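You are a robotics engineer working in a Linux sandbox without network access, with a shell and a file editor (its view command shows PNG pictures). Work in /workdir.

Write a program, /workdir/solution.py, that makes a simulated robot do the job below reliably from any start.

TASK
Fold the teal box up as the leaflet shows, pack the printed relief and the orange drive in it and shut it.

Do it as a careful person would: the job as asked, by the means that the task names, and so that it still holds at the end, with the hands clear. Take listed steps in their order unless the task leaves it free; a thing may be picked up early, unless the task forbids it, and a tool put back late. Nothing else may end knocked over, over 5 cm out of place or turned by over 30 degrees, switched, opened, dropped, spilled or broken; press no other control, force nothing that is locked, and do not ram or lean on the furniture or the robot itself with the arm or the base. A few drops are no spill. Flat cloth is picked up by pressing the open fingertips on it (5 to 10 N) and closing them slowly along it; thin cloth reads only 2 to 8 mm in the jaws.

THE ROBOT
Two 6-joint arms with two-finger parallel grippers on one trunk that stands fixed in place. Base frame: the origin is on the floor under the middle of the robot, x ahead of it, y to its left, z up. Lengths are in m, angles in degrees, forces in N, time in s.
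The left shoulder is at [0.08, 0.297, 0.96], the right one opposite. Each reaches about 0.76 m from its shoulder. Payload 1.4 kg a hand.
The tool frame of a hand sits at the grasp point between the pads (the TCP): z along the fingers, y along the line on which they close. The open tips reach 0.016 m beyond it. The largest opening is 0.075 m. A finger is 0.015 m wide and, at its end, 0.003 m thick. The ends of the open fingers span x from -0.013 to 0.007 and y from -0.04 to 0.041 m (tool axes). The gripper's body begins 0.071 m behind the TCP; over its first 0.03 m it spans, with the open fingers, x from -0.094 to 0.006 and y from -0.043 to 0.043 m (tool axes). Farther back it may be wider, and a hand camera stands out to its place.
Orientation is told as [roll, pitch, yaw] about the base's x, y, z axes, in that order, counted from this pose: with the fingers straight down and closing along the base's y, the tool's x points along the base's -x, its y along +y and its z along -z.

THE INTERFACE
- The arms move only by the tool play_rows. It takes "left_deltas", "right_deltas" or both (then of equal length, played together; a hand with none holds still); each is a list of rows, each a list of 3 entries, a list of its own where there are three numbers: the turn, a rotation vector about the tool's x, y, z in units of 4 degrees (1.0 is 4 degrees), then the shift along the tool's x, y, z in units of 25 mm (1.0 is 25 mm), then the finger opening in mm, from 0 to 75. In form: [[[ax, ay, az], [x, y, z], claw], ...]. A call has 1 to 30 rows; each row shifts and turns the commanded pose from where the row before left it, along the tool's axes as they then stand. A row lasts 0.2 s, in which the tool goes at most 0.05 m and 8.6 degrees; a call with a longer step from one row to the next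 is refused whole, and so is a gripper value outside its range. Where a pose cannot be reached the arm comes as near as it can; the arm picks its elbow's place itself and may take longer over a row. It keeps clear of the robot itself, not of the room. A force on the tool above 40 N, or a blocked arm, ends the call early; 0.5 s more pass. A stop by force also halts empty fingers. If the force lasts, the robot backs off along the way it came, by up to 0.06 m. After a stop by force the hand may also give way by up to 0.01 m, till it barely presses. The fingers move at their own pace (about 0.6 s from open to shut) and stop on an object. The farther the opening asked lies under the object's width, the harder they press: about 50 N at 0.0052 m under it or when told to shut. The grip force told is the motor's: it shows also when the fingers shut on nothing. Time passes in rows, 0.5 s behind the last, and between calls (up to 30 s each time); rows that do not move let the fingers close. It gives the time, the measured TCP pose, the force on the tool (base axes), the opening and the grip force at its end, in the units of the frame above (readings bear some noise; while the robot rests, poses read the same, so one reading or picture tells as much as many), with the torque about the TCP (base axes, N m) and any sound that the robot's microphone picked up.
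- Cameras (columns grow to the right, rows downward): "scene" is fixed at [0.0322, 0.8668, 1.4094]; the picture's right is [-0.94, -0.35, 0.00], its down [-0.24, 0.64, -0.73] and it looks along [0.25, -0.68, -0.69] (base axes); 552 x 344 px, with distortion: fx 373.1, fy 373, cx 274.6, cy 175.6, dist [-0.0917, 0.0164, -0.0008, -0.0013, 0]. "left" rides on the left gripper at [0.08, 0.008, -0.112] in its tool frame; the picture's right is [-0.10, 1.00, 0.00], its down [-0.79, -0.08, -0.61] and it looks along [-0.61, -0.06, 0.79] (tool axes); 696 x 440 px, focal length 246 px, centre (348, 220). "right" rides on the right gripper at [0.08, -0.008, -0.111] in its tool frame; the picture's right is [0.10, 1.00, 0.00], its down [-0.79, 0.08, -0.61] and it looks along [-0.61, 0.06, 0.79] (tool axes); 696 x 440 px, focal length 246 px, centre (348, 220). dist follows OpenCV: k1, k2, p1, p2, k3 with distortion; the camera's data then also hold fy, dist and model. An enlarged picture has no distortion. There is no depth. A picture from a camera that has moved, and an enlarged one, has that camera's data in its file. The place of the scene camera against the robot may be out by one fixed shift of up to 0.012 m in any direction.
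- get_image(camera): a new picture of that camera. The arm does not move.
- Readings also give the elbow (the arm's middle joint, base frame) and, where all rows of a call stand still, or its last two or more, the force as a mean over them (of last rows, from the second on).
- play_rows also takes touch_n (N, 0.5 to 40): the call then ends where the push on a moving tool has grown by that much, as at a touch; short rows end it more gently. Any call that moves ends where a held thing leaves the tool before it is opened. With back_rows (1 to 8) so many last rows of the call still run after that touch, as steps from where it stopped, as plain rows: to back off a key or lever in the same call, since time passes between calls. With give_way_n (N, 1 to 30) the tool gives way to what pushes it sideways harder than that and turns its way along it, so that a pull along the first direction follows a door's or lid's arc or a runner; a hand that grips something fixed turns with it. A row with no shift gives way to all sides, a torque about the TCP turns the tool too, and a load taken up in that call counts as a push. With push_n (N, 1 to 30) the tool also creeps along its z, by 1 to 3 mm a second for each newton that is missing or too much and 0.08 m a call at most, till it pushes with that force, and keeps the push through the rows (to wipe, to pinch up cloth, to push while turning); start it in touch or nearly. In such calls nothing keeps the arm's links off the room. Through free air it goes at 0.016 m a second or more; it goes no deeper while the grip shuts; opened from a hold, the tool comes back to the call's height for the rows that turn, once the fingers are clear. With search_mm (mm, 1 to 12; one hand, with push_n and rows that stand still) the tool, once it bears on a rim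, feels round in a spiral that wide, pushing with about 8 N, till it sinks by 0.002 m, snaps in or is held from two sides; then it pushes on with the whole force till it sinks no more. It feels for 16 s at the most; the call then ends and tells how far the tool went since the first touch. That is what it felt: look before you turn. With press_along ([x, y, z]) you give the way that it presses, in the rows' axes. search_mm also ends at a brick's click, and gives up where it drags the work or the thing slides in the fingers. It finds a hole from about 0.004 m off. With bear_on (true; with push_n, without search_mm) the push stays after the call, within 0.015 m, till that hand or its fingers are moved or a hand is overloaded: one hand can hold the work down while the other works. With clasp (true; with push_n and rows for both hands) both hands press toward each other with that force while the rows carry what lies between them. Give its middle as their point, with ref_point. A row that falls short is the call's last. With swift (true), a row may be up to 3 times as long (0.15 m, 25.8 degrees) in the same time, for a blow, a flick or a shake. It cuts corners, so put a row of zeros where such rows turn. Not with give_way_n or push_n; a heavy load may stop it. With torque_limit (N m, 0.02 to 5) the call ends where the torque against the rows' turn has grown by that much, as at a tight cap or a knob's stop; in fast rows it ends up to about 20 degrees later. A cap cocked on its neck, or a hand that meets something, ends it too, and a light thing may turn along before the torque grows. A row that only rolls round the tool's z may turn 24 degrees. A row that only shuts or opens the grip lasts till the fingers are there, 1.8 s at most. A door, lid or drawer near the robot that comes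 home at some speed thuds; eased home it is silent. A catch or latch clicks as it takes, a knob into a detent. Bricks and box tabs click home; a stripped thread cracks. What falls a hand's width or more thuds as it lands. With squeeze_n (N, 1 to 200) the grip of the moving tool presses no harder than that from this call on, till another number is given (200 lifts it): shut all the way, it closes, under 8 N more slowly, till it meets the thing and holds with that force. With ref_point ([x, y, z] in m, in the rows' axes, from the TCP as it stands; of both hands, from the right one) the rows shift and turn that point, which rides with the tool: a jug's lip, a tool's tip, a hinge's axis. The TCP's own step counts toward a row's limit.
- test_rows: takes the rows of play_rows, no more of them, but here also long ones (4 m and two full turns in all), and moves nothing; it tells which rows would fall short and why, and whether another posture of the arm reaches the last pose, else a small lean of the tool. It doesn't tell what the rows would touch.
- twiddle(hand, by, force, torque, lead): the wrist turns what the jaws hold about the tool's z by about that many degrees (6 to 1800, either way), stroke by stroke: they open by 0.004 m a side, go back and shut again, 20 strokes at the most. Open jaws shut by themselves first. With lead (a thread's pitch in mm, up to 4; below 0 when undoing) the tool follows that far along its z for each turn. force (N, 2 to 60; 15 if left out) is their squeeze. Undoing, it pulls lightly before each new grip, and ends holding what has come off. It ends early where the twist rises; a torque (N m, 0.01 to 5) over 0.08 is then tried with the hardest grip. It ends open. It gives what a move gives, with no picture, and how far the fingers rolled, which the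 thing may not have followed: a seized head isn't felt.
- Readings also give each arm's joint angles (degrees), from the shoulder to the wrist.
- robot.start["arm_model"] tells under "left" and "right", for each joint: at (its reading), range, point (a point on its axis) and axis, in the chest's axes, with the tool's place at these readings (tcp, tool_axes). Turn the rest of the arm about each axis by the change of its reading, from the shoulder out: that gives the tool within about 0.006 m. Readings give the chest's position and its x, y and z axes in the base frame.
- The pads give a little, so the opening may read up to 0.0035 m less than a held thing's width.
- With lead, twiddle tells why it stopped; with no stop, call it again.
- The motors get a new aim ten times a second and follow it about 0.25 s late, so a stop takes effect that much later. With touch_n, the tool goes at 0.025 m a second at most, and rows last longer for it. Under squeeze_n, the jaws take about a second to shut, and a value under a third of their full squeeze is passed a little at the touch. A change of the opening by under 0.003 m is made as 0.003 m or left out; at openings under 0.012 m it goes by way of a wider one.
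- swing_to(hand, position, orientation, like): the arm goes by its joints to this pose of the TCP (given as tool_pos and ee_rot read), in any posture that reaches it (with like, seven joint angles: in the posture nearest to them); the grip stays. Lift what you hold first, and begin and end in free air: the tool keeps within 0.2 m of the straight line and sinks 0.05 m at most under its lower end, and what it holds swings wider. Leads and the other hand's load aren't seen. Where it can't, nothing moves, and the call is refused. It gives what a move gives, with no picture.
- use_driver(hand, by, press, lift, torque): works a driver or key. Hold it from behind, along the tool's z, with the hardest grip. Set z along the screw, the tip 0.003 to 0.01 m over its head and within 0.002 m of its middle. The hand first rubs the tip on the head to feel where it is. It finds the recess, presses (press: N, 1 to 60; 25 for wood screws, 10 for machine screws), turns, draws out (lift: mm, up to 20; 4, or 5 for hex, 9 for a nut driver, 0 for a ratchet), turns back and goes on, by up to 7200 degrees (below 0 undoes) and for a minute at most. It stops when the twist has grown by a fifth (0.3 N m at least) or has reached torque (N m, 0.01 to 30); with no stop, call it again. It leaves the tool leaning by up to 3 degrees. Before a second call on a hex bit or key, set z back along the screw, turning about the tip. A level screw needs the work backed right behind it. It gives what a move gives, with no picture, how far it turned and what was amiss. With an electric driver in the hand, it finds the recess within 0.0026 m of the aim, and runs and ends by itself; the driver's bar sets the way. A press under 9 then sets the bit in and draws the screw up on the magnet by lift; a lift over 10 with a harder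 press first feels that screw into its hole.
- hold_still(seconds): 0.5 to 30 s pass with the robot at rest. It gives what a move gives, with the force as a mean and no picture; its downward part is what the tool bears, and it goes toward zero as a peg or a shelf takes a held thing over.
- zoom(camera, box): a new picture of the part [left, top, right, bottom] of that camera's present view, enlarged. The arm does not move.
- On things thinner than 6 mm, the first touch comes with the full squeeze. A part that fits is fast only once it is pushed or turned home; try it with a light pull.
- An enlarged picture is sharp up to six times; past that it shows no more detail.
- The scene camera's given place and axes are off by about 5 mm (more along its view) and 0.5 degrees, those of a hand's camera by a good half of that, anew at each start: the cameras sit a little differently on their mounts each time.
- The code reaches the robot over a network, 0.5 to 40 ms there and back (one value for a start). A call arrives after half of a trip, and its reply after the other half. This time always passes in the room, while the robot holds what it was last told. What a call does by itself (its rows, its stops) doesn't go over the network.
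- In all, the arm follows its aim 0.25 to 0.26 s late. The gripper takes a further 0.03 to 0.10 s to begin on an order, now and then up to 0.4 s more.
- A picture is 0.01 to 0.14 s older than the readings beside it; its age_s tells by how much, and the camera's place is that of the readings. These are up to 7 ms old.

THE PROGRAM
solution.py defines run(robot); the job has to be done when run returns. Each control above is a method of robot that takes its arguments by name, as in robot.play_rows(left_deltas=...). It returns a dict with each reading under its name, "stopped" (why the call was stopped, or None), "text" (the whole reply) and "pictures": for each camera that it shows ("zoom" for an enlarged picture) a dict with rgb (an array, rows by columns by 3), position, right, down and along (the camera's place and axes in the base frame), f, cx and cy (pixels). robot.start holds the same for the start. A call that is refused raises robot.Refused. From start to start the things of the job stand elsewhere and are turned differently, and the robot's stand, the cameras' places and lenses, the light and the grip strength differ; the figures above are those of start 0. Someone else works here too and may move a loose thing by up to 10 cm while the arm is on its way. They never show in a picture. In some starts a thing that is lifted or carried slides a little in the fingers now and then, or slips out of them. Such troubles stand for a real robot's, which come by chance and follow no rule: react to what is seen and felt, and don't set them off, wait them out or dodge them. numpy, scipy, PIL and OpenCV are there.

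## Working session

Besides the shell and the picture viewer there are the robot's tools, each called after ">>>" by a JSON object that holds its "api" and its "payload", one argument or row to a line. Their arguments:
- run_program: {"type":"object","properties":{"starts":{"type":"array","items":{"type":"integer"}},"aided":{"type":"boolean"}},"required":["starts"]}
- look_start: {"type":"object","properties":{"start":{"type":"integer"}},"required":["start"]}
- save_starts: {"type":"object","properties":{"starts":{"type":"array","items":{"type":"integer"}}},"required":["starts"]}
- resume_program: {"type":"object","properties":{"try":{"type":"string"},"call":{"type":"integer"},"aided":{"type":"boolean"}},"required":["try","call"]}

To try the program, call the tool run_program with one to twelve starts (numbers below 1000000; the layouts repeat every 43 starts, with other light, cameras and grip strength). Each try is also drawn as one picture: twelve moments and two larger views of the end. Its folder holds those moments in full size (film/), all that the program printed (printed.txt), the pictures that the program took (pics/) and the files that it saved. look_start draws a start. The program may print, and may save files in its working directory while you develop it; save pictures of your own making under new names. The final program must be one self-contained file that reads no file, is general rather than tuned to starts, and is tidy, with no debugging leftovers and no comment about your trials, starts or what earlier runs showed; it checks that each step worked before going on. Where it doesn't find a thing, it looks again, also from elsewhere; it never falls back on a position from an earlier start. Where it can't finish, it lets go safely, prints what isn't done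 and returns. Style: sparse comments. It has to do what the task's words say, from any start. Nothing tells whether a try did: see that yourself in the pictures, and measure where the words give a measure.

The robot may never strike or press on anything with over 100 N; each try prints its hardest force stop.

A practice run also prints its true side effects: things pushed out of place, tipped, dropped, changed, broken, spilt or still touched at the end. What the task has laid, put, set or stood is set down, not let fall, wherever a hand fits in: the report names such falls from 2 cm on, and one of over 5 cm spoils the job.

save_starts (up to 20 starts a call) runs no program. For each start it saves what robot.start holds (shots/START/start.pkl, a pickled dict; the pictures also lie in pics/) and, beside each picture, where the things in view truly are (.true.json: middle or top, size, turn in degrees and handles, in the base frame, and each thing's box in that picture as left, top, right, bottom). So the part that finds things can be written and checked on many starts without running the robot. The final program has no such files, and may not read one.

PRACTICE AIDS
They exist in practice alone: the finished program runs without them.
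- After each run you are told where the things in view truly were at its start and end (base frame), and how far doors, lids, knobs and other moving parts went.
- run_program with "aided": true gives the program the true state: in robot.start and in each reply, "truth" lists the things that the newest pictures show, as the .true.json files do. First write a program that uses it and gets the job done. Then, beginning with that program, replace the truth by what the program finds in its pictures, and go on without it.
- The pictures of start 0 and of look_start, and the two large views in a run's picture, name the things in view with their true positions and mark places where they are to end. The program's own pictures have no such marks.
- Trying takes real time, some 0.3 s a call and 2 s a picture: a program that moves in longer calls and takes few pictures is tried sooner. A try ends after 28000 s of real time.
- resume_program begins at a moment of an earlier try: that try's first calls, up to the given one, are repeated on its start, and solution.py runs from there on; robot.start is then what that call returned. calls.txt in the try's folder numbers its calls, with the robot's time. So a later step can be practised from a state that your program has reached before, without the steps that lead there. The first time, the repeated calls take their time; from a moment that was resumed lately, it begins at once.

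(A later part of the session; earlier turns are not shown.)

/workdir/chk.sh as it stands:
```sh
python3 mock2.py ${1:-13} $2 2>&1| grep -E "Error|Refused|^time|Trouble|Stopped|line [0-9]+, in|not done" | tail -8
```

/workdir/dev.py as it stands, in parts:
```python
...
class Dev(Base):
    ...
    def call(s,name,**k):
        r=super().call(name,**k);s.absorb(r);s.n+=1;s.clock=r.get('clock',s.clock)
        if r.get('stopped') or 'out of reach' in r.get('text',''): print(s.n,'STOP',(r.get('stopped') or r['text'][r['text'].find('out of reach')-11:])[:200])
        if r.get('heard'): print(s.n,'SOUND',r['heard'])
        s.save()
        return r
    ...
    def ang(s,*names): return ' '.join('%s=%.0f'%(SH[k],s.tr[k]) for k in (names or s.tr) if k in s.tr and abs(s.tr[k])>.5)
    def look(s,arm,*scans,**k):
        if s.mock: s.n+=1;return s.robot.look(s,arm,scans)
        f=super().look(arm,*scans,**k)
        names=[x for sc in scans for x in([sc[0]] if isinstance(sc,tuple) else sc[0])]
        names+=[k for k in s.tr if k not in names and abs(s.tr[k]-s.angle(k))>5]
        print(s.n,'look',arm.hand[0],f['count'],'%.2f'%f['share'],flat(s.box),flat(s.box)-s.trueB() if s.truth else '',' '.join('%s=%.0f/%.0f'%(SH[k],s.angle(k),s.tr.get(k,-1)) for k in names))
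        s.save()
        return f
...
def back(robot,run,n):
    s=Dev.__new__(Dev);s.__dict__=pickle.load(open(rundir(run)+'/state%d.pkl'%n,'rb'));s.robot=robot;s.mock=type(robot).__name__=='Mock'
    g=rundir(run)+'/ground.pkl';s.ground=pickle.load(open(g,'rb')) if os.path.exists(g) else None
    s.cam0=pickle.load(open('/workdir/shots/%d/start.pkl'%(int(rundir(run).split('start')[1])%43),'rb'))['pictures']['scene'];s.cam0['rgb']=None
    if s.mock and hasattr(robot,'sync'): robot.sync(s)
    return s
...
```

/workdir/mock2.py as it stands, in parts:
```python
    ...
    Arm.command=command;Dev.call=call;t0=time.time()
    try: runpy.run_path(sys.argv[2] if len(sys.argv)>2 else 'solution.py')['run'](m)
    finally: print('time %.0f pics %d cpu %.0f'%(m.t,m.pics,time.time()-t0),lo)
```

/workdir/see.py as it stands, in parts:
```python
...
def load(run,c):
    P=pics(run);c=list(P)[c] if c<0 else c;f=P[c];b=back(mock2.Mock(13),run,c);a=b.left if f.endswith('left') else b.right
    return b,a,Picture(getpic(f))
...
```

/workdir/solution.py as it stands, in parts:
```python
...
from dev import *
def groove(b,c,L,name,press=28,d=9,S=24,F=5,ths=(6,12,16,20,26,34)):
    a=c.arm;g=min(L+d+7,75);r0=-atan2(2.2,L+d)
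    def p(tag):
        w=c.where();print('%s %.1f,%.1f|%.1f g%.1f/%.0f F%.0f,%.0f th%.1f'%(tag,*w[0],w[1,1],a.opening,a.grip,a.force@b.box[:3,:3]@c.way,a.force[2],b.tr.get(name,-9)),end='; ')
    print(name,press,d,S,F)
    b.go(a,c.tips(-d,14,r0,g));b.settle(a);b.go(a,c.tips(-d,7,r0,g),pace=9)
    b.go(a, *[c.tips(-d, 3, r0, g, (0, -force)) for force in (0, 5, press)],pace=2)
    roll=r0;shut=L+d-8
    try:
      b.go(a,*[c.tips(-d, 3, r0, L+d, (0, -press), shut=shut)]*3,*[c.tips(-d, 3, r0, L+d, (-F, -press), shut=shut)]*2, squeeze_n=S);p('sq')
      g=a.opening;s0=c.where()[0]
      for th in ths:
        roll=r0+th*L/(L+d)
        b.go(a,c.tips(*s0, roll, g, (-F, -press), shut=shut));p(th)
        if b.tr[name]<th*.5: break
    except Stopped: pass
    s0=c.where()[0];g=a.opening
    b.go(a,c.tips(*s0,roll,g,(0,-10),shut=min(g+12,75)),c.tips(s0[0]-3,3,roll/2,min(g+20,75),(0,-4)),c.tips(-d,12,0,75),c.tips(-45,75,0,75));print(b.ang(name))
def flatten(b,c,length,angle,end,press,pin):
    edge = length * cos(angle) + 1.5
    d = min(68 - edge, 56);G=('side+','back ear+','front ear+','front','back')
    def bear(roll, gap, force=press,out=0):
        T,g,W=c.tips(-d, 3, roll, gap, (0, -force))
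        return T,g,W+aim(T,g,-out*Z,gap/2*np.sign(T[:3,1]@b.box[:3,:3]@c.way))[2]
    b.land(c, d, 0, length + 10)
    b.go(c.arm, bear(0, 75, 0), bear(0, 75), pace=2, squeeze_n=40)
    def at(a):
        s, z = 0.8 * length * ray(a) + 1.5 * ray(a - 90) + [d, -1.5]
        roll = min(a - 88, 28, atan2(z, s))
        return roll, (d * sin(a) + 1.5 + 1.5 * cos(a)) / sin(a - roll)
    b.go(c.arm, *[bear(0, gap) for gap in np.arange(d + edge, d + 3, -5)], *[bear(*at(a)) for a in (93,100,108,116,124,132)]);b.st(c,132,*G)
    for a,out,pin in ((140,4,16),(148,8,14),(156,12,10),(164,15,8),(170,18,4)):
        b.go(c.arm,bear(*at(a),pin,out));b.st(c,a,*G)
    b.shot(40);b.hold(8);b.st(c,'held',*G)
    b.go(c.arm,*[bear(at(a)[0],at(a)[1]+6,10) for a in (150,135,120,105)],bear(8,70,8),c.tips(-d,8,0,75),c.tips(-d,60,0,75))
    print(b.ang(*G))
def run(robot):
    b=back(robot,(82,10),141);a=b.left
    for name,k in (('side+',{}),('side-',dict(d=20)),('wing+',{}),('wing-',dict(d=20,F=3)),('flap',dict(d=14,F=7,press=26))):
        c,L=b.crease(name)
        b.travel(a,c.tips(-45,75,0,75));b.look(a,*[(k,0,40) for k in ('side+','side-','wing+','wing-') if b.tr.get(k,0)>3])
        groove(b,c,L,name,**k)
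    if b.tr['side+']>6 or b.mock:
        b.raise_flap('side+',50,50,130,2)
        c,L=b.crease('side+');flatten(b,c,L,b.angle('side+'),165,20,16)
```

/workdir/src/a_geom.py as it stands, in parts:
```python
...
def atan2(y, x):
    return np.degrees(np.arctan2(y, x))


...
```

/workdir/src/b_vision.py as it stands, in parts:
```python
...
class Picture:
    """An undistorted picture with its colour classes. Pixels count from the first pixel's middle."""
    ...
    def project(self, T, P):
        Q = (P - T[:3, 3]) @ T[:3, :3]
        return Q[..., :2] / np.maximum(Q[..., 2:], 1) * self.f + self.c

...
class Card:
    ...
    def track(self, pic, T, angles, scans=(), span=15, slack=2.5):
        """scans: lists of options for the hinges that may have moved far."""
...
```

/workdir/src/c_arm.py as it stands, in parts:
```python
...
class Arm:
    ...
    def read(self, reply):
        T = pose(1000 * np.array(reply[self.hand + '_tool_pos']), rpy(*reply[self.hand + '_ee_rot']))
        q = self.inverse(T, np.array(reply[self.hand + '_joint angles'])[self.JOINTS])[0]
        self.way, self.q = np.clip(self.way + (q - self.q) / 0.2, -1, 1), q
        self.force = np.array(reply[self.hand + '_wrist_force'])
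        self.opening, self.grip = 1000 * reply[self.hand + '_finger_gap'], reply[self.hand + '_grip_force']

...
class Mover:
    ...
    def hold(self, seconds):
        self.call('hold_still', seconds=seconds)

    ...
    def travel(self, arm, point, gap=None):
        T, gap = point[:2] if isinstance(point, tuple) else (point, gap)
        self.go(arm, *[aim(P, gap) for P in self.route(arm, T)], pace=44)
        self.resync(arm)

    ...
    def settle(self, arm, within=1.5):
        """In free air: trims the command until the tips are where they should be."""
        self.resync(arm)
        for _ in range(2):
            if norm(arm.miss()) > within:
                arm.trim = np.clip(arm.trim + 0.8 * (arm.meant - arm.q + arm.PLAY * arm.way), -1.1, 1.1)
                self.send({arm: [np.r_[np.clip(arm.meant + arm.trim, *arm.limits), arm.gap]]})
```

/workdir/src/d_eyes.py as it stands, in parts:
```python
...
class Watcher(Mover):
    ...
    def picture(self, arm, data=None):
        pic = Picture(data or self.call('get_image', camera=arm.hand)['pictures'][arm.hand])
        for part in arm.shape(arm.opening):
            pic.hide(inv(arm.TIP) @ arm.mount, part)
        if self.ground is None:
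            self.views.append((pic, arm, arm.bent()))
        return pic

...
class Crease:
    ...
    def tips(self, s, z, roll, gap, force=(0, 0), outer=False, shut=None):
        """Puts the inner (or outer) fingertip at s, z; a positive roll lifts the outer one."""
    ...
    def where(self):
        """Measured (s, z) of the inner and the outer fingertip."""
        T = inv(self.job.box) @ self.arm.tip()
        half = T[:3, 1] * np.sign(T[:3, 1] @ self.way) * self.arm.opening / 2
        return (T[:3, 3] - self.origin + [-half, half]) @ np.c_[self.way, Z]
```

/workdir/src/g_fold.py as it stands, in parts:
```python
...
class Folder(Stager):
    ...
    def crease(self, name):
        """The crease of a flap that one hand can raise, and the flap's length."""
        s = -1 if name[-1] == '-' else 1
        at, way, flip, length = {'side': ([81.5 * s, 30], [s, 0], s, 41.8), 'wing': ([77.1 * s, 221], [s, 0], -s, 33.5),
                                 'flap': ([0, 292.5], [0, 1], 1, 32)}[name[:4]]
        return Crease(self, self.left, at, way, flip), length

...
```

>>> {"api": "resume_program", "payload": {
  "try": "runs/082_start10",
  "call": 141,
  "aided": true
}}

```text
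start 10: the program ran to its end; ended at 331 s after 54 calls; force stops 1, the hardest at 40 N; side effects: none; picture: runs/090_start10/film.png
truly, at the start (base frame, m): teal box middle [0.447, -0.016, 0.741], turned -27.0 degrees; printed relief middle [0.389, -0.267, 0.752], turned 79.0 degrees; teal box inside top [0.448, -0.014, 0.743], turned -27.0 degrees; orange drive middle [0.628, -0.201, 0.749], turned -34.0 degrees; teal box inner wall middle [0.376, -0.157, 0.741], turned to 0.0 degrees (shut 90.0, open 0.0); teal box wall top middle [0.387, -0.135, 0.741], turned to -0.0 degrees (shut 90.0, open 0.0); teal box front wall middle [0.398, -0.113, 0.741], turned to -0.0 degrees (shut 90.0, open 0.0); teal box left front ear middle [0.306, -0.068, 0.741], turned to -0.0 degrees (shut 90.0, open 0.0); teal box right front ear middle [0.489, -0.161, 0.741], turned to -0.0 degrees (shut 90.0, open 0.0); teal box left lid wing middle [0.46, 0.217, 0.741], turned to 0.0 degrees (shut 90.0, open 0.0); teal box left side middle [0.355, 0.03, 0.741], turned to 0.0 degrees (shut 90.0, open 0.0); teal box right side middle [0.539, -0.062, 0.741], turned to 0.0 degrees (shut 90.0, open 0.0); teal box left back ear middle [0.404, 0.126, 0.741], turned to 0.0 degrees (shut 90.0, open 0.0); teal box lid flap middle [0.587, 0.261, 0.741], turned to 0.0 degrees (shut 90.0, open 0.0); teal box lid middle [0.542, 0.173, 0.741], turned to 0.0 degrees (shut 90.0, open 0.0); teal box back wall middle [0.496, 0.081, 0.741], turned to -0.0 degrees (shut 90.0, open 0.0)
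truly, at the end (base frame, m): teal box middle [0.367, 0.135, 0.742], turned -6.0 degrees; printed relief middle [0.389, -0.267, 0.752], turned 79.0 degrees; teal box inside top [0.368, 0.137, 0.743], turned -6.0 degrees; orange drive middle [0.628, -0.201, 0.749], turned -34.0 degrees; teal box lid flap middle [0.402, 0.443, 0.744], turned to 8.4 degrees (shut 90.0, open 0.0); teal box lid middle [0.391, 0.345, 0.741], turned to 0.0 degrees (shut 90.0, open 0.0); teal box right lid wing middle [0.484, 0.338, 0.742], turned to 0.7 degrees (shut 90.0, open 0.0); teal box left lid wing middle [0.298, 0.358, 0.742], turned to 1.0 degrees (shut 90.0, open 0.0); teal box back wall middle [0.379, 0.243, 0.742], turned to -0.0 degrees (shut 90.0, open 0.0); teal box right back ear middle [0.482, 0.231, 0.742], turned to 0.4 degrees (shut 90.0, open 0.0); teal box left back ear middle [0.277, 0.254, 0.742], turned to 0.2 degrees (shut 90.0, open 0.0); teal box right side middle [0.47, 0.124, 0.742], turned to 0.2 degrees (shut 90.0, open 0.0); teal box left side middle [0.265, 0.147, 0.742], turned to 0.3 degrees (shut 90.0, open 0.0); teal box front wall middle [0.355, 0.028, 0.742], turned to 0.2 degrees (shut 90.0, open 0.0); teal box right front ear middle [0.457, 0.014, 0.742], turned to 0.1 degrees (shut 90.0, open 0.0); teal box left front ear middle [0.253, 0.037, 0.742], turned to 0.3 degrees (shut 90.0, open 0.0)
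truly, parts that move: teal box inner wall turns from 90 (shut) to 0 (open) degrees: 0 at the start, 0 to 0 on the way, -0 at the end; teal box wall top turns from 90 (shut) to 0 (open) degrees: -0 at the start, -0 to -0 on the way, -0 at the end; teal box front wall turns from 90 (shut) to 0 (open) degrees: -0 at the start, -0 to 0.4 on the way, 0.2 at the end; teal box left front ear turns from 90 (shut) to 0 (open) degrees: -0 at the start, -0 to 0.3 on the way, 0.3 at the end; teal box right front ear turns from 90 (shut) to 0 (open) degrees: -0 at the start, -0 to 0.1 on the way, 0.1 at the end; teal box left lid wing turns from 90 (shut) to 0 (open) degrees: 0 at the start, 0 to 1 on the way, 1 at the end; teal box left side turns from 90 (shut) to 0 (open) degrees: 0 at the start, 0 to 9.5 on the way, 0.3 at the end; teal box right side turns from 90 (shut) to 0 (open) degrees: 0 at the start, -0.4 to 5.1 on the way, 0.2 at the end
143 look l 237 0.92 [374.4 136.2  -7.2] [ 3.4 -1.8 -0.2] 
side+ 28 9 24 5
sq -4.1,3.0|1.3 g49.7/22 F5,26 th0.8; 6 -4.4,2.7|4.1 g49.6/21 F5,22 th5.1; 149 STOP stopped in row 1 (left hand): the force on the tool passed its limit at 40 N (the readings are from after the stop); the commanded pose is now the measured one

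153 look l 199 0.99 [370.8 136.2  -7.4] [ 1.8 -1.8 -0.4] 
side- 28 20 24 5
sq -13.2,1.2|-0.0 g55.2/6 F6,28 th0.6; 6 -13.3,1.0|2.5 g55.0/6 F7,29 th4.3; 12 -13.0,1.4|6.8 g54.7/4 F8,28 th9.5; 16 -13.0,1.5|9.3 g53.2/0 F8,27 th0.2; 
163 look l 124 0.89 [371.7 138.5  -7.7] [ 2.7  0.5 -0.7] 
wing+ 28 9 24 5
sq -8.1,1.9|0.1 g43.3/21 F4,24 th0.9; 6 -8.6,1.9|3.1 g43.1/20 F5,22 th6.2; 12 -6.1,1.5|5.3 g34.4/0 F4,21 th0.7; w+=1
173 look l 140 0.94 [368.9 137.6  -6.5] [ 1.9  0.6 -0.5] 
wing- 28 20 24 3
sq -12.4,0.3|-1.1 g45.5/0 F4,26 th0.6; 6 -12.8,0.1|0.7 g45.4/0 F6,28 th0.9; w-=1
183 look l 226 0.91 [370.9 137.   -6.8] [ 2.9  1.  -0.8] 
flap 26 14 24 7
sq -11.8,0.8|-0.9 g43.4/23 F8,24 th1.0; 6 -12.2,0.8|1.6 g43.3/22 F7,24 th5.4; 12 -12.7,1.0|4.5 g43.0/21 F8,25 th10.2; 16 -12.5,1.0|6.5 g42.7/23 F8,25 th13.8; 20 -11.8,1.2|8.7 g41.9/18 F8,24 th17.2; 26 -11.7,1.2|11.4 g41.4/16 F9,26 th22.2; 34 -11.7,1.2|15.3 g40.9/12 F7,26 th29.6; fla=8
```

```bash
cd /workdir && python3 - <<'E'
s=open('solution.py').read()
i=s.index('def groove');j=s.index('def flatten')
s=s[:i]+'''def groove(b,c,L,name,press=23,d=16,S=20,F=5,ths=(8,14,20,28,36),share=.1):
    a=c.arm;g=min(L+d+6,75);dz=2.2
    def p(tag):
        w=c.where();print('%s %.1f,%.1f|%.1f g%.1f/%.0f F%.0f,%.0f th%.1f'%(tag,*w[0],w[1,1]-w[0,1],a.opening,a.grip,a.force@b.box[:3,:3]@c.way,a.force[2],b.tr.get(name,-9)),end='; ')
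    def both(s,z,roll,g,f,t,shut=None):
        T,k,W=c.tips(s,z,roll,g,f,shut=shut)
        return T,k,W*np.r_[1,1,1,[1-2*t]*3]
    print(name,press,d,S,F)
    b.go(a,c.tips(-d,14,-2,g));b.settle(a);b.go(a,c.tips(-d,7,-2,g),pace=9)
    b.go(a, *[both(-d, 3, -atan2(dz,g), g, (0, -force),.5) for force in (0, 5, press)],pace=2)
    for k in range(3):
        w=c.where();m=w[0,1]-w[1,1];print('lev %.1f->%.1f'%(dz,m),end=' ');dz=m
        if k<2: b.go(a,both(*w[0], -atan2(dz,g), g, (0, -press),.5))
    roll=r0=-atan2(dz,L+d);shut=L+d-8;s0=c.where()[0]
    try:
      b.go(a,both(*s0,-atan2(dz,g),g,(-F,-press),share),*[both(*s0, r0, L+d, (-F, -press),share, shut=shut)]*4, squeeze_n=S);p('sq')
      g=a.opening;s0=c.where()[0]
      for th in ths:
        roll=r0+th*L/(L+d)
        b.go(a,c.tips(*s0, roll, g, (-F, -press), shut=shut));p(th)
        if b.tr[name]<th*.5: break
    except Stopped: pass
    s0=c.where()[0];g=a.opening
    b.go(a,c.tips(*s0,roll,g,(0,-10),shut=min(g+12,75)),c.tips(s0[0]-3,3,roll/2,min(g+20,75),(0,-4)),c.tips(-d,12,0,75),c.tips(-45,75,0,75));print(b.ang(name))
'''+s[j:]
s=s.replace("(('side+',{}),('side-',dict(d=20)),('wing+',{}),('wing-',dict(d=20,F=3)),('flap',dict(d=14,F=7,press=26)))","[(k,{}) for k in ('side+','side-','wing+','wing-','flap')]")
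open('solution.py','w').write(s)
E
sh chk.sh 10
```

```text
time 104 pics 7 cpu 1 {}
```

>>> {"api": "resume_program", "payload": {
  "try": "runs/082_start10",
  "call": 141,
  "aided": true
}}

```text
start 10: the program ran to its end; ended at 352 s after 74 calls; force stops 0; side effects: none; picture: runs/091_start10/film.png
truly, at the start (base frame, m): teal box middle [0.447, -0.016, 0.741], turned -27.0 degrees; printed relief middle [0.389, -0.267, 0.752], turned 79.0 degrees; teal box inside top [0.448, -0.014, 0.743], turned -27.0 degrees; orange drive middle [0.628, -0.201, 0.749], turned -34.0 degrees; teal box inner wall middle [0.376, -0.157, 0.741], turned to 0.0 degrees (shut 90.0, open 0.0); teal box wall top middle [0.387, -0.135, 0.741], turned to -0.0 degrees (shut 90.0, open 0.0); teal box front wall middle [0.398, -0.113, 0.741], turned to -0.0 degrees (shut 90.0, open 0.0); teal box left front ear middle [0.306, -0.068, 0.741], turned to -0.0 degrees (shut 90.0, open 0.0); teal box right front ear middle [0.489, -0.161, 0.741], turned to -0.0 degrees (shut 90.0, open 0.0); teal box left lid wing middle [0.46, 0.217, 0.741], turned to 0.0 degrees (shut 90.0, open 0.0); teal box left side middle [0.355, 0.03, 0.741], turned to 0.0 degrees (shut 90.0, open 0.0); teal box right side middle [0.539, -0.062, 0.741], turned to 0.0 degrees (shut 90.0, open 0.0); teal box left back ear middle [0.404, 0.126, 0.741], turned to 0.0 degrees (shut 90.0, open 0.0); teal box lid flap middle [0.587, 0.261, 0.741], turned to 0.0 degrees (shut 90.0, open 0.0); teal box lid middle [0.542, 0.173, 0.741], turned to 0.0 degrees (shut 90.0, open 0.0); teal box back wall middle [0.496, 0.081, 0.741], turned to -0.0 degrees (shut 90.0, open 0.0)
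truly, at the end (base frame, m): teal box middle [0.37, 0.138, 0.742], turned -7.0 degrees; printed relief middle [0.389, -0.267, 0.752], turned 79.0 degrees; teal box inside top [0.37, 0.139, 0.743], turned -7.0 degrees; orange drive middle [0.628, -0.201, 0.749], turned -34.0 degrees; teal box lid flap middle [0.405, 0.445, 0.744], turned to 9.3 degrees (shut 90.0, open 0.0); teal box lid middle [0.394, 0.348, 0.741], turned to 0.0 degrees (shut 90.0, open 0.0); teal box right lid wing middle [0.487, 0.34, 0.742], turned to 0.5 degrees (shut 90.0, open 0.0); teal box left lid wing middle [0.301, 0.361, 0.744], turned to 9.9 degrees (shut 90.0, open 0.0); teal box back wall middle [0.382, 0.245, 0.742], turned to -0.0 degrees (shut 90.0, open 0.0); teal box right back ear middle [0.484, 0.233, 0.743], turned to 0.4 degrees (shut 90.0, open 0.0); teal box left back ear middle [0.28, 0.256, 0.745], turned to 0.1 degrees (shut 90.0, open 0.0); teal box right side middle [0.472, 0.126, 0.743], turned to 3.6 degrees (shut 90.0, open 0.0); teal box left side middle [0.267, 0.149, 0.745], turned to 10.0 degrees (shut 90.0, open 0.0); teal box front wall middle [0.357, 0.03, 0.742], turned to 0.6 degrees (shut 90.0, open 0.0); teal box right front ear middle [0.459, 0.016, 0.743], turned to 0.0 degrees (shut 90.0, open 0.0); teal box left front ear middle [0.255, 0.04, 0.745], turned to -0.0 degrees (shut 90.0, open 0.0)
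truly, parts that move: teal box inner wall turns from 90 (shut) to 0 (open) degrees: 0 at the start, 0 to 0 on the way, -0 at the end; teal box wall top turns from 90 (shut) to 0 (open) degrees: -0 at the start, -0 to -0 on the way, -0 at the end; teal box front wall turns from 90 (shut) to 0 (open) degrees: -0 at the start, -0 to 0.7 on the way, 0.6 at the end; teal box left front ear turns from 90 (shut) to 0 (open) degrees: -0 at the start, -0 to -0 on the way, -0 at the end; teal box right front ear turns from 90 (shut) to 0 (open) degrees: -0 at the start, -0 to -0 on the way, 0 at the end; teal box left lid wing turns from 90 (shut) to 0 (open) degrees: 0 at the start, 0 to 32.3 on the way, 9.9 at the end; teal box left side turns from 90 (shut) to 0 (open) degrees: 0 at the start, 0 to 32.3 on the way, 10 at the end; teal box right side turns from 90 (shut) to 0 (open) degrees: 0 at the start, 0 to 13.6 on the way, 3.6 at the end
143 look l 237 0.92 [374.4 136.2  -7.2] [ 3.4 -1.8 -0.2] 
side+ 23 16 20 5
lev 2.2->1.9 lev 1.9->2.0 lev 2.0->2.2 sq -11.8,3.0|-2.1 g56.8/16 F3,21 th0.5; 8 -13.0,2.4|3.1 g56.6/16 F5,22 th7.9; 14 -13.7,2.0|7.0 g56.1/16 F4,20 th13.6; 20 -9.4,1.8|10.2 g49.1/0 F4,17 th3.5; s+=4
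157 look l 199 0.99 [372.6 135.5  -7.4] [ 2.6 -2.5 -0.4] s+=4/4
side- 23 16 20 5
lev 2.2->1.9 lev 1.9->2.0 lev 2.0->2.1 sq -13.9,0.7|-1.9 g55.4/17 F9,26 th0.7; 8 -14.0,0.9|3.6 g55.2/16 F6,25 th8.3; 14 -14.0,1.1|7.8 g54.7/17 F6,23 th14.2; 20 -13.8,1.5|11.9 g54.2/17 F8,22 th19.9; 28 -12.4,1.9|15.6 g51.2/9 F7,22 th25.2; 36 -12.4,2.4|20.1 g50.5/5 F8,24 th32.3; s-=10
173 look l 123 0.90 [375.5 138.2  -7.5] [ 3.5  0.2 -0.5] s+=0/4 s-=0/10
wing+ 23 16 20 5
lev 2.2->2.1 lev 2.1->2.1 lev 2.1->2.0 sq -17.1,1.3|-1.9 g50.7/16 F6,24 th0.9; 8 -17.8,1.2|2.9 g50.3/16 F5,24 th9.2; 14 -17.8,1.0|6.0 g50.0/17 F5,21 th14.4; 20 -17.9,0.6|7.5 g41.4/0 F4,18 th0.2; 
187 look l 141 0.93 [373.3 138.   -7. ] [ 2.3  0.  -0. ] s+=3/4 s-=6/10
wing- 23 16 20 5
lev 2.2->2.0 lev 2.0->2.3 lev 2.3->2.5 sq -9.9,-0.4|-2.1 g45.8/17 F7,24 th0.7; 8 -10.2,-0.2|1.6 g45.6/17 F7,25 th7.1; 14 -9.8,0.1|4.8 g45.2/23 F7,24 th12.6; 20 -9.9,0.3|7.6 g44.9/20 F8,22 th17.5; 28 -9.6,0.6|11.9 g44.1/17 F8,25 th25.2; 36 -9.5,1.2|15.6 g43.4/12 F7,25 th32.3; w-=10
203 look l 224 0.93 [374.1 138.9  -6.8] [4.1 0.9 0.2] s+=3/4 s-=5/10 w-=3/10
flap 23 16 20 5
lev 2.2->2.5 lev 2.5->2.5 lev 2.5->2.5 sq -15.4,0.6|-2.4 g48.2/16 F6,23 th0.5; 8 -15.9,0.6|1.7 g47.9/17 F6,23 th7.7; 14 -16.1,0.1|4.7 g47.6/16 F6,24 th13.0; 20 -15.5,0.9|7.7 g47.3/16 F6,24 th18.2; 28 -11.5,0.9|11.2 g42.1/10 F5,21 th24.7; 36 -11.1,0.8|14.6 g41.7/8 F6,24 th31.1; fla=9
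```

```bash
cd /workdir && cp solution.py st/x091.py && cat > solution.py <<'E'
import sys; sys.path.insert(0,'/workdir')
from dev import *
def seen(b,c):
    a=c.arm
    if b.mock: return c.where(),0
    pic=b.picture(a);fit=CARD.track(pic,inv(b.box)@a.eye(),b.angles,[],15)
    T=fit['T']@inv(a.eye())@inv(a.fix)@a.tip()
    half=T[:3,1]*np.sign(T[:3,1]@c.way)*a.opening/2
    return (T[:3,3]-c.origin+[-half,half])@np.c_[c.way,Z],fit['count'],np.degrees(np.arcsin(T[2,0]))
def run(robot):
    b=back(robot,(82,10),141);a=b.left
    for name in ('side+','side-','wing+','wing-','flap'):
        c,L=b.crease(name);d=16;g=L+d+6
        b.travel(a,c.tips(-45,75,0,75));b.look(a)
        b.go(a,c.tips(-d,14,-1,g));b.settle(a);print(name)
        def p(tag):
            w=c.where();v=seen(b,c);u=v[0];print('%s %.1f,%.1f|%.1f cam %.1f,%.1f|%.1f l%.1f F%.0f'%(tag,*w[0],w[1,1]-w[0,1],*u[0],u[1,1]-u[0,1],v[-1],a.force[2]))
        p('air')
        b.go(a,c.tips(-d,7,-1,g),pace=9)
        b.go(a, *[c.tips(-d, 3, -1, g, (0, -force)) for force in (0, 5, 23)],pace=2);p(1)
        for dz in (2.5,4,5.5,4,2.5,1) if name[0]=='s' else (3,5):
            b.go(a,c.tips(-d,3,-atan2(dz,g),g,(0,-23)));p(dz)
        b.go(a,c.tips(-d,3,0,g),c.tips(-45,75,0,75))
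E
sh chk.sh 10
```

```text
time 58 pics 5 cpu 1 {}
```

>>> {"api": "resume_program", "payload": {
  "try": "runs/082_start10",
  "call": 141,
  "aided": true
}}

```text
start 10: the program ran to its end; ended at 326 s after 85 calls; force stops 0; side effects: none; picture: runs/092_start10/film.png
truly, at the start (base frame, m): teal box middle [0.447, -0.016, 0.741], turned -27.0 degrees; printed relief middle [0.389, -0.267, 0.752], turned 79.0 degrees; teal box inside top [0.448, -0.014, 0.743], turned -27.0 degrees; orange drive middle [0.628, -0.201, 0.749], turned -34.0 degrees; teal box inner wall middle [0.376, -0.157, 0.741], turned to 0.0 degrees (shut 90.0, open 0.0); teal box wall top middle [0.387, -0.135, 0.741], turned to -0.0 degrees (shut 90.0, open 0.0); teal box front wall middle [0.398, -0.113, 0.741], turned to -0.0 degrees (shut 90.0, open 0.0); teal box left front ear middle [0.306, -0.068, 0.741], turned to -0.0 degrees (shut 90.0, open 0.0); teal box right front ear middle [0.489, -0.161, 0.741], turned to -0.0 degrees (shut 90.0, open 0.0); teal box left lid wing middle [0.46, 0.217, 0.741], turned to 0.0 degrees (shut 90.0, open 0.0); teal box left side middle [0.355, 0.03, 0.741], turned to 0.0 degrees (shut 90.0, open 0.0); teal box right side middle [0.539, -0.062, 0.741], turned to 0.0 degrees (shut 90.0, open 0.0); teal box left back ear middle [0.404, 0.126, 0.741], turned to 0.0 degrees (shut 90.0, open 0.0); teal box lid flap middle [0.587, 0.261, 0.741], turned to 0.0 degrees (shut 90.0, open 0.0); teal box lid middle [0.542, 0.173, 0.741], turned to 0.0 degrees (shut 90.0, open 0.0); teal box back wall middle [0.496, 0.081, 0.741], turned to -0.0 degrees (shut 90.0, open 0.0)
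truly, at the end (base frame, m): teal box middle [0.371, 0.138, 0.742], turned -7.0 degrees; printed relief middle [0.389, -0.267, 0.752], turned 79.0 degrees; teal box inside top [0.372, 0.14, 0.743], turned -7.0 degrees; orange drive middle [0.628, -0.201, 0.749], turned -34.0 degrees; teal box lid flap middle [0.408, 0.446, 0.742], turned to 0.2 degrees (shut 90.0, open 0.0); teal box lid middle [0.396, 0.348, 0.741], turned to 0.0 degrees (shut 90.0, open 0.0); teal box right lid wing middle [0.49, 0.34, 0.742], turned to 0.3 degrees (shut 90.0, open 0.0); teal box left lid wing middle [0.304, 0.362, 0.742], turned to 0.5 degrees (shut 90.0, open 0.0); teal box back wall middle [0.384, 0.245, 0.742], turned to -0.0 degrees (shut 90.0, open 0.0); teal box right back ear middle [0.486, 0.233, 0.742], turned to 0.4 degrees (shut 90.0, open 0.0); teal box left back ear middle [0.282, 0.257, 0.742], turned to 0.1 degrees (shut 90.0, open 0.0); teal box right side middle [0.474, 0.126, 0.742], turned to 0.5 degrees (shut 90.0, open 0.0); teal box left side middle [0.269, 0.15, 0.742], turned to 0.2 degrees (shut 90.0, open 0.0); teal box front wall middle [0.359, 0.03, 0.742], turned to 0.3 degrees (shut 90.0, open 0.0); teal box right front ear middle [0.461, 0.016, 0.742], turned to -0.0 degrees (shut 90.0, open 0.0); teal box left front ear middle [0.256, 0.041, 0.742], turned to 0.1 degrees (shut 90.0, open 0.0)
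truly, parts that move: teal box inner wall turns from 90 (shut) to 0 (open) degrees: 0 at the start, 0 to 0 on the way, -0 at the end; teal box wall top turns from 90 (shut) to 0 (open) degrees: -0 at the start, -0 to -0 on the way, 0 at the end; teal box front wall turns from 90 (shut) to 0 (open) degrees: -0 at the start, -0 to 0.3 on the way, 0.3 at the end; teal box left front ear turns from 90 (shut) to 0 (open) degrees: -0 at the start, -0 to 0.1 on the way, 0.1 at the end; teal box right front ear turns from 90 (shut) to 0 (open) degrees: -0 at the start, -0 to -0 on the way, -0 at the end; teal box left lid wing turns from 90 (shut) to 0 (open) degrees: 0 at the start, 0 to 0.5 on the way, 0.5 at the end; teal box left side turns from 90 (shut) to 0 (open) degrees: 0 at the start, 0 to 0.2 on the way, 0.2 at the end; teal box right side turns from 90 (shut) to 0 (open) degrees: 0 at the start, 0 to 0.5 on the way, 0.5 at the end
143 look l 237 0.92 [374.4 136.2  -7.2] [ 3.4 -1.8 -0.2] 
side+
air -14.7,13.0|-1.1 cam -16.0,12.5|-1.3 l0.0 F-2
1 -14.9,3.3|-1.1 cam -17.4,-0.4|-1.7 l-0.0 F22
2.5 -14.7,3.1|-2.1 cam -17.4,-0.2|-2.6 l0.1 F23
4 -13.5,4.6|-3.6 cam -17.1,1.6|-4.0 l0.6 F25
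5.5 -13.5,5.7|-4.6 cam -17.0,2.6|-5.1 l0.8 F24
4 -14.0,4.1|-3.1 cam -17.2,1.0|-3.6 l0.5 F23
2.5 -14.2,3.0|-1.9 cam -17.3,-0.2|-2.4 l0.3 F24
1 -14.1,3.1|-0.9 cam -17.2,-0.5|-1.3 l-0.0 F24
165 look l 198 0.99 [374.  135.2  -7.1] [ 2.  -2.8 -0.1] 
side-
air -14.5,13.0|-0.9 cam -13.8,12.1|-0.7 l0.3 F-1
1 -12.8,1.0|0.1 cam -11.7,-0.3|0.3 l-0.4 F24
2.5 -11.9,0.5|-1.2 cam -11.8,-0.3|-1.1 l-0.9 F23
4 -11.3,0.4|-2.6 cam -11.9,-0.1|-2.4 l-0.8 F23
5.5 -10.6,1.3|-3.1 cam -11.6,0.4|-3.0 l-1.1 F24
4 -13.0,1.5|-2.6 cam -11.6,-0.4|-2.3 l-0.6 F26
2.5 -13.1,1.6|-1.5 cam -11.6,-0.4|-1.2 l-0.6 F25
1 -13.1,1.5|-0.2 cam -11.5,-0.5|0.1 l-0.5 F23
187 look l 126 0.90 [374.6 138.2  -7.2] [ 3.6  0.2 -0.2] 
wing+
air -14.9,12.1|-1.0 cam -15.8,11.9|-1.2 l-0.3 F0
1 -13.5,2.2|-0.9 cam -16.2,-0.3|-1.3 l-0.1 F23
3 -12.6,2.0|-2.5 cam -16.0,-0.3|-2.8 l0.3 F23
5 -12.1,4.1|-4.3 cam -15.7,1.6|-4.7 l0.9 F23
201 look l 140 0.95 [374.6 139.1  -7.2] [ 2.6  1.1 -0.2] 
wing-
air -15.3,13.2|-0.8 cam -15.2,12.8|-0.8 l0.1 F-0
1 -14.7,0.7|-0.1 cam -13.3,-0.8|0.1 l-0.6 F21
3 -13.0,-0.7|-1.7 cam -13.4,-0.8|-1.9 l-0.7 F21
5 -12.0,-0.1|-2.9 cam -13.3,-0.4|-2.9 l-1.1 F23
214 look l 236 0.93 [375.6 139.   -7.1] [ 3.6  1.  -0.1] 
flap
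air -16.8,11.6|-1.1 cam -17.8,11.6|-1.0 l0.2 F-1
1 -15.9,1.8|-1.0 cam -17.6,0.6|-1.0 l0.7 F22
3 -14.8,1.8|-2.2 cam -17.6,0.7|-2.3 l1.3 F22
5 -13.9,2.2|-2.6 cam -17.3,0.8|-2.7 l2.0 F22
```

```bash
cd /workdir
cat > solution.py <<'E'
import sys; sys.path.insert(0,'/workdir')
from dev import *
def groove(b,c,L,name,press=23,d=16,S=20,F=5,ths=(8,11,13,15,17,19,22,26,32),dz=2.2):
    a=c.arm;g=min(L+d+6,75)
    def p(tag):
        w=c.where();print('%s %.1f,%.1f|%.1f g%.1f/%.0f F%.0f,%.0f th%.1f'%(tag,*w[0],w[1,1]-w[0,1],a.opening,a.grip,a.force@b.box[:3,:3]@c.way,a.force[2],b.tr.get(name,-9)),end='; ')
    print(name,press,d,S,F,dz)
    b.go(a,c.tips(-d,14,-2,g));b.settle(a);b.go(a,c.tips(-d,7,-2,g),pace=9)
    b.go(a, *[c.tips(-d, 3, -atan2(dz,g), g, (0, -force)) for force in (0, 5, press)],pace=2)
    roll=r0=-atan2(dz,L+d);shut=L-2;s0=c.where()[0]
    try:
      b.go(a,c.tips(*s0,-atan2(dz,g),g,(-F,-press)),*[c.tips(*s0, r0, L+d, (-F, -press), shut=shut)]*4, squeeze_n=S);p('sq')
      g=a.opening;s0=c.where()[0]
      for th in ths:
        roll=r0+th*L/(L+d)
        b.go(a,c.tips(*s0, roll, g, (-F, -press), shut=shut));p(th)
        if b.tr[name]<th*.5: break
    except Stopped: pass
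    s0=c.where()[0];g=a.opening
    b.go(a,c.tips(*s0,roll,g,(0,-10),shut=min(g+12,75)),c.tips(s0[0]-3,3,roll/2,min(g+20,75),(0,-4)),c.tips(-d,12,0,75),c.tips(-45,75,0,75));print(b.ang(name))
def run(robot):
    b=back(robot,(82,10),141);a=b.left
    for name,ks in (('wing+',[dict(S=15),dict(S=18,F=8),dict(S=18,F=8,dz=1)]),('side+',[dict(S=18,F=8),dict(S=15),dict(S=18,F=8,dz=1)])):
      for k in ks:
        if b.tr.get(name,0)>2: break
        c,L=b.crease(name)
        b.travel(a,c.tips(-45,75,0,75));b.look(a,*[(k,0,40) for k in ('side+','side-','wing+','wing-') if b.tr.get(k,0)>3])
        groove(b,c,L,name,**k)
E
sh chk.sh 10
```

```text
time 71 pics 6 cpu 1 {}
```

>>> {"api": "resume_program", "payload": {
  "try": "runs/082_start10",
  "call": 141,
  "aided": true
}}

```text
start 10: the program ran to its end; ended at 321 s after 46 calls; force stops 0; side effects: none; picture: runs/093_start10/film.png
truly, at the start (base frame, m): teal box middle [0.447, -0.016, 0.741], turned -27.0 degrees; printed relief middle [0.389, -0.267, 0.752], turned 79.0 degrees; teal box inside top [0.448, -0.014, 0.743], turned -27.0 degrees; orange drive middle [0.628, -0.201, 0.749], turned -34.0 degrees; teal box inner wall middle [0.376, -0.157, 0.741], turned to 0.0 degrees (shut 90.0, open 0.0); teal box wall top middle [0.387, -0.135, 0.741], turned to -0.0 degrees (shut 90.0, open 0.0); teal box front wall middle [0.398, -0.113, 0.741], turned to -0.0 degrees (shut 90.0, open 0.0); teal box left front ear middle [0.306, -0.068, 0.741], turned to -0.0 degrees (shut 90.0, open 0.0); teal box right front ear middle [0.489, -0.161, 0.741], turned to -0.0 degrees (shut 90.0, open 0.0); teal box left lid wing middle [0.46, 0.217, 0.741], turned to 0.0 degrees (shut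 90.0, open 0.0); teal box left side middle [0.355, 0.03, 0.741], turned to 0.0 degrees (shut 90.0, open 0.0); teal box right side middle [0.539, -0.062, 0.741], turned to 0.0 degrees (shut 90.0, open 0.0); teal box left back ear middle [0.404, 0.126, 0.741], turned to 0.0 degrees (shut 90.0, open 0.0); teal box lid flap middle [0.587, 0.261, 0.741], turned to 0.0 degrees (shut 90.0, open 0.0); teal box lid middle [0.542, 0.173, 0.741], turned to 0.0 degrees (shut 90.0, open 0.0); teal box back wall middle [0.496, 0.081, 0.741], turned to -0.0 degrees (shut 90.0, open 0.0)
truly, at the end (base frame, m): teal box middle [0.361, 0.139, 0.741], turned -7.0 degrees; printed relief middle [0.389, -0.267, 0.752], turned 79.0 degrees; teal box inside top [0.362, 0.141, 0.743], turned -7.0 degrees; orange drive middle [0.628, -0.201, 0.749], turned -34.0 degrees; teal box right side middle [0.464, 0.126, 0.744], turned to 6.7 degrees (shut 90.0, open 0.0); teal box right back ear middle [0.477, 0.233, 0.744], turned to 0.4 degrees (shut 90.0, open 0.0); teal box back wall middle [0.375, 0.246, 0.742], turned to 0.0 degrees (shut 90.0, open 0.0); teal box right front ear middle [0.449, 0.016, 0.744], turned to -0.0 degrees (shut 90.0, open 0.0); teal box front wall middle [0.348, 0.032, 0.742], turned to 0.4 degrees (shut 90.0, open 0.0); teal box wall top middle [0.344, 0.007, 0.742], turned to 0.0 degrees (shut 90.0, open 0.0); teal box left side middle [0.259, 0.152, 0.742], turned to 0.1 degrees (shut 90.0, open 0.0); teal box right lid wing middle [0.481, 0.339, 0.742], turned to 2.4 degrees (shut 90.0, open 0.0); teal box left back ear middle [0.273, 0.259, 0.742], turned to 0.1 degrees (shut 90.0, open 0.0); teal box lid middle [0.388, 0.349, 0.742], turned to -0.0 degrees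 (shut 90.0, open 0.0); teal box inner wall middle [0.341, -0.017, 0.742], turned to -0.0 degrees (shut 90.0, open 0.0); teal box left front ear middle [0.245, 0.043, 0.742], turned to -0.0 degrees (shut 90.0, open 0.0)
truly, parts that move: teal box inner wall turns from 90 (shut) to 0 (open) degrees: 0 at the start, 0 to 0 on the way, -0 at the end; teal box wall top turns from 90 (shut) to 0 (open) degrees: -0 at the start, -0 to -0 on the way, 0 at the end; teal box front wall turns from 90 (shut) to 0 (open) degrees: -0 at the start, -0 to 0.4 on the way, 0.4 at the end; teal box left front ear turns from 90 (shut) to 0 (open) degrees: -0 at the start, -0 to -0 on the way, -0 at the end; teal box right front ear turns from 90 (shut) to 0 (open) degrees: -0 at the start, -0 to -0 on the way, -0 at the end; teal box left lid wing turns from 90 (shut) to 0 (open) degrees: 0 at the start, 0 to 0.6 on the way, 0.6 at the end; teal box left side turns from 90 (shut) to 0 (open) degrees: 0 at the start, 0 to 0.1 on the way, 0.1 at the end; teal box right side turns from 90 (shut) to 0 (open) degrees: 0 at the start, 0 to 22.7 on the way, 6.7 at the end
145 look l 130 0.90 [374.  138.1  -7.3] [ 3.   0.1 -0.3] 
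wing+ 23 16 15 5 2.2
sq -13.4,1.5|-2.2 g48.0/16 F4,22 th0.3; 8 -14.2,1.6|2.3 g47.7/15 F5,23 th8.2; 11 -14.7,1.4|3.6 g47.6/14 F5,22 th10.6; 13 -14.9,1.3|5.1 g47.5/13 F4,20 th13.2; 15 -15.0,1.4|6.0 g47.3/13 F5,20 th14.6; 17 -14.9,1.4|6.8 g47.2/12 F4,18 th16.0; 19 -15.0,1.0|7.8 g47.0/12 F5,18 th17.7; 22 -12.3,2.0|6.0 g31.1/0 F0,19 th2.4; w+=2
162 look l 239 0.93 [374.2 137.   -6.9] [ 4.2 -1.  -0.9] 
side+ 23 16 18 8 2.2
sq -14.4,2.7|-2.1 g56.3/15 F7,20 th0.6; 8 -15.4,2.1|3.2 g56.0/17 F6,19 th8.2; 11 -15.7,1.8|5.5 g55.9/16 F6,16 th11.3; 13 -16.1,1.9|6.9 g55.7/15 F7,16 th13.3; 15 -12.9,2.9|5.5 g41.2/0 F5,15 th0.1; 
174 look l 242 0.92 [367.2 136.   -7.5] [ 3.2 -3.  -0.5] 
side+ 23 16 15 5 2.2
sq -16.3,2.4|-2.1 g59.5/12 F5,22 th0.3; 8 -17.4,2.3|3.8 g59.2/10 F6,22 th8.7; 11 -18.4,2.1|5.9 g58.9/17 F4,22 th11.9; 13 -18.3,2.1|7.2 g58.8/16 F5,20 th13.6; 15 -18.0,2.0|8.3 g58.7/15 F4,20 th15.0; 17 -17.7,1.9|10.0 g58.4/14 F5,20 th17.4; 19 -17.7,1.9|10.9 g58.2/12 F4,18 th19.0; 22 -18.1,1.6|13.5 g58.0/11 F4,18 th22.7; 26 -14.7,2.5|12.1 g44.7/0 F2,16 th6.7; s+=7
```

```bash
cd /workdir && python3 - <<'E'
s=open('solution.py').read()
s=s.replace("b.tr.get(name,-9)),end='; ')\n","""b.tr.get(name,-9)),end='; ')
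        pic=Picture(dict(b.robot.start['pictures'].get('left') or pickle.load(open('/workdir/shots/10/start.pkl','rb'))['pictures']['left']))
        T=a.tip();sg=np.sign(T[:3,1]@b.box[:3,:3]@c.way)
        x,y=pic.project(inv(a.TIP)@a.mount,np.array([3,sg*a.opening/2,-3.]))
        b.call('zoom',camera='left',box=[int(x-24),int(y-15),int(x+24),int(y+15)])
""").replace("ths=(8,11,13,15,17,19,22,26,32)","ths=(6,12,15,18,21,25)")
s=s[:s.index("    for name,ks")]+'''    for name in ('side+','side-'):
        c,L=b.crease(name)
        b.travel(a,c.tips(-45,75,0,75));b.look(a,*[(k,0,40) for k in ('side+','side-','wing+','wing-') if b.tr.get(k,0)>3])
        groove(b,c,L,name,S=17)
'''
open('solution.py','w').write(s)
E
sh chk.sh 10; cat mont.py; grep -n "def project" -A12 src/b_vision.py
```

```text
time 20 pics 2 cpu 0 {}
import sys,cv2,numpy as np,glob
def mont(files,out,cols=2,w=None):
    ims=[cv2.imread(f) if isinstance(f,str) else f for f in files]
    W=w or max(i.shape[1] for i in ims)
    ims=[cv2.resize(i,(W,int(i.shape[0]*W/i.shape[1])),interpolation=cv2.INTER_AREA if W<i.shape[1] else cv2.INTER_CUBIC) for i in ims]
    H=max(i.shape[0] for i in ims)
    o=[]
    for f,i in zip(files,ims):
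        i=np.pad(i,((0,H-i.shape[0]),(0,0),(0,0)))
        if isinstance(f,str): cv2.putText(i,f.split('/')[-1][:-4],(4,16),0,0.5,(0,255,255),1)
        o.append(i)
    while len(o)%cols:o.append(o[0]*0)
    cv2.imwrite(out,np.vstack([np.hstack(o[j:j+cols]) for j in range(0,len(o),cols)]))
if __name__=='__main__':
    mont(sys.argv[3:],'/workdir/v/m.png',int(sys.argv[1]),int(sys.argv[2]) or None)
42:    def project(self, T, P):
43-        Q = (P - T[:3, 3]) @ T[:3, :3]
44-        return Q[..., :2] / np.maximum(Q[..., 2:], 1) * self.f + self.c
45-
46-    def rays(self, T, px):
47-        d = (np.asarray(px, float) - self.c) / self.f
48-        return np.concatenate([d, np.ones_like(d[..., :1])], -1) @ T[:3, :3].T
49-
50-    def lift(self, T, px, z):
51-        d = self.rays(T, px)
52-        return T[:3, 3] + d * (z - T[2, 3]) / np.minimum(d[..., 2:], -1e-3)
53-
54-    def inside(self, px, margin=3):
```

>>> {"api": "resume_program", "payload": {
  "try": "runs/082_start10",
  "call": 141,
  "aided": true
}}

```text
start 10: the program ran to its end; ended at 293 s after 45 calls; force stops 0; side effects: none; picture: runs/094_start10/film.png
truly, at the start (base frame, m): teal box middle [0.447, -0.016, 0.741], turned -27.0 degrees; printed relief middle [0.389, -0.267, 0.752], turned 79.0 degrees; teal box inside top [0.448, -0.014, 0.743], turned -27.0 degrees; orange drive middle [0.628, -0.201, 0.749], turned -34.0 degrees; teal box inner wall middle [0.376, -0.157, 0.741], turned to 0.0 degrees (shut 90.0, open 0.0); teal box wall top middle [0.387, -0.135, 0.741], turned to -0.0 degrees (shut 90.0, open 0.0); teal box front wall middle [0.398, -0.113, 0.741], turned to -0.0 degrees (shut 90.0, open 0.0); teal box left front ear middle [0.306, -0.068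, 0.741], turned to -0.0 degrees (shut 90.0, open 0.0); teal box right front ear middle [0.489, -0.161, 0.741], turned to -0.0 degrees (shut 90.0, open 0.0); teal box left lid wing middle [0.46, 0.217, 0.741], turned to 0.0 degrees (shut 90.0, open 0.0); teal box left side middle [0.355, 0.03, 0.741], turned to 0.0 degrees (shut 90.0, open 0.0); teal box right side middle [0.539, -0.062, 0.741], turned to 0.0 degrees (shut 90.0, open 0.0); teal box left back ear middle [0.404, 0.126, 0.741], turned to 0.0 degrees (shut 90.0, open 0.0); teal box lid flap middle [0.587, 0.261, 0.741], turned to 0.0 degrees (shut 90.0, open 0.0); teal box lid middle [0.542, 0.173, 0.741], turned to 0.0 degrees (shut 90.0, open 0.0); teal box back wall middle [0.496, 0.081, 0.741], turned to -0.0 degrees (shut 90.0, open 0.0)
truly, at the end (base frame, m): teal box middle [0.373, 0.138, 0.741], turned -7.0 degrees; printed relief middle [0.389, -0.267, 0.752], turned 79.0 degrees; teal box inside top [0.373, 0.14, 0.743], turned -7.0 degrees; orange drive middle [0.628, -0.201, 0.749], turned -34.0 degrees; teal box left side middle [0.271, 0.15, 0.743], turned to 5.0 degrees (shut 90.0, open 0.0); teal box left back ear middle [0.284, 0.257, 0.743], turned to 0.1 degrees (shut 90.0, open 0.0); teal box back wall middle [0.386, 0.245, 0.742], turned to 0.1 degrees (shut 90.0, open 0.0); teal box left front ear middle [0.258, 0.041, 0.743], turned to -0.0 degrees (shut 90.0, open 0.0); teal box front wall middle [0.36, 0.03, 0.742], turned to 0.3 degrees (shut 90.0, open 0.0); teal box wall top middle [0.357, 0.006, 0.742], turned to 0.0 degrees (shut 90.0, open 0.0); teal box right side middle [0.476, 0.126, 0.743], turned to 4.7 degrees (shut 90.0, open 0.0); teal box left lid wing middle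 [0.306, 0.362, 0.742], turned to 0.5 degrees (shut 90.0, open 0.0); teal box right back ear middle [0.488, 0.232, 0.743], turned to 0.4 degrees (shut 90.0, open 0.0); teal box inner wall middle [0.354, -0.019, 0.742], turned to -0.0 degrees (shut 90.0, open 0.0); teal box lid middle [0.398, 0.348, 0.742], turned to -0.2 degrees (shut 90.0, open 0.0); teal box right front ear middle [0.462, 0.016, 0.743], turned to -0.0 degrees (shut 90.0, open 0.0)
truly, parts that move: teal box inner wall turns from 90 (shut) to 0 (open) degrees: 0 at the start, 0 to 0 on the way, -0 at the end; teal box wall top turns from 90 (shut) to 0 (open) degrees: -0 at the start, -0 to -0 on the way, 0 at the end; teal box front wall turns from 90 (shut) to 0 (open) degrees: -0 at the start, -0 to 0.4 on the way, 0.3 at the end; teal box left front ear turns from 90 (shut) to 0 (open) degrees: -0 at the start, -0 to -0 on the way, -0 at the end; teal box right front ear turns from 90 (shut) to 0 (open) degrees: -0 at the start, -0 to -0 on the way, -0 at the end; teal box left lid wing turns from 90 (shut) to 0 (open) degrees: 0 at the start, 0 to 0.5 on the way, 0.5 at the end; teal box left side turns from 90 (shut) to 0 (open) degrees: 0 at the start, 0 to 22.1 on the way, 5 at the end; teal box right side turns from 90 (shut) to 0 (open) degrees: 0 at the start, 0 to 22.4 on the way, 4.7 at the end
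143 look l 237 0.92 [374.4 136.2  -7.2] [ 3.4 -1.8 -0.2] 
side+ 23 16 17 5 2.2
sq -9.1,2.8|-2.0 g54.7/14 F2,22 th0.5; 6 -10.3,2.5|1.0 g54.5/13 F5,22 th4.9; 12 -11.0,2.5|4.9 g54.3/12 F5,20 th10.4; 15 -11.5,2.3|7.0 g54.0/11 F4,20 th13.5; 18 -11.1,2.0|9.1 g53.3/14 F4,18 th16.4; 21 -11.3,2.0|10.8 g53.1/13 F5,18 th18.8; 25 -11.0,2.0|13.4 g52.8/11 F4,16 th22.4; s+=5
166 look l 195 0.98 [374.3 135.1  -7.1] [ 1.3 -2.9 -0.1] s+=5/5
side- 23 16 17 5 2.2
sq -11.5,1.3|-2.2 g52.5/16 F5,22 th0.2; 6 -11.3,1.1|1.4 g52.4/15 F8,24 th5.2; 12 -11.2,1.4|5.3 g52.1/13 F7,23 th10.7; 15 -11.2,1.4|7.4 g51.9/13 F7,26 th13.5; 18 -10.8,1.9|9.3 g51.7/11 F8,25 th16.2; 21 -11.3,2.2|11.0 g51.5/10 F8,24 th18.9; 25 -11.0,2.2|13.3 g51.2/16 F6,25 th22.1; s-=5
```

```bash
cd /workdir && ls runs/094_start10/pics/*zoom*.png | head -20; python3 mont.py 4 380 $(ls runs/094_start10/pics/*zoom*.png | sed -n '1p;3p;5p;7p;8p;10p;12p;14p')
```

```text
runs/094_start10/pics/184_zoom.png
runs/094_start10/pics/186_zoom.png
runs/094_start10/pics/188_zoom.png
runs/094_start10/pics/190_zoom.png
runs/094_start10/pics/192_zoom.png
runs/094_start10/pics/194_zoom.png
runs/094_start10/pics/196_zoom.png
runs/094_start10/pics/208_zoom.png
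runs/094_start10/pics/210_zoom.png
runs/094_start10/pics/212_zoom.png
runs/094_start10/pics/214_zoom.png
runs/094_start10/pics/216_zoom.png
runs/094_start10/pics/218_zoom.png
runs/094_start10/pics/220_zoom.png
```

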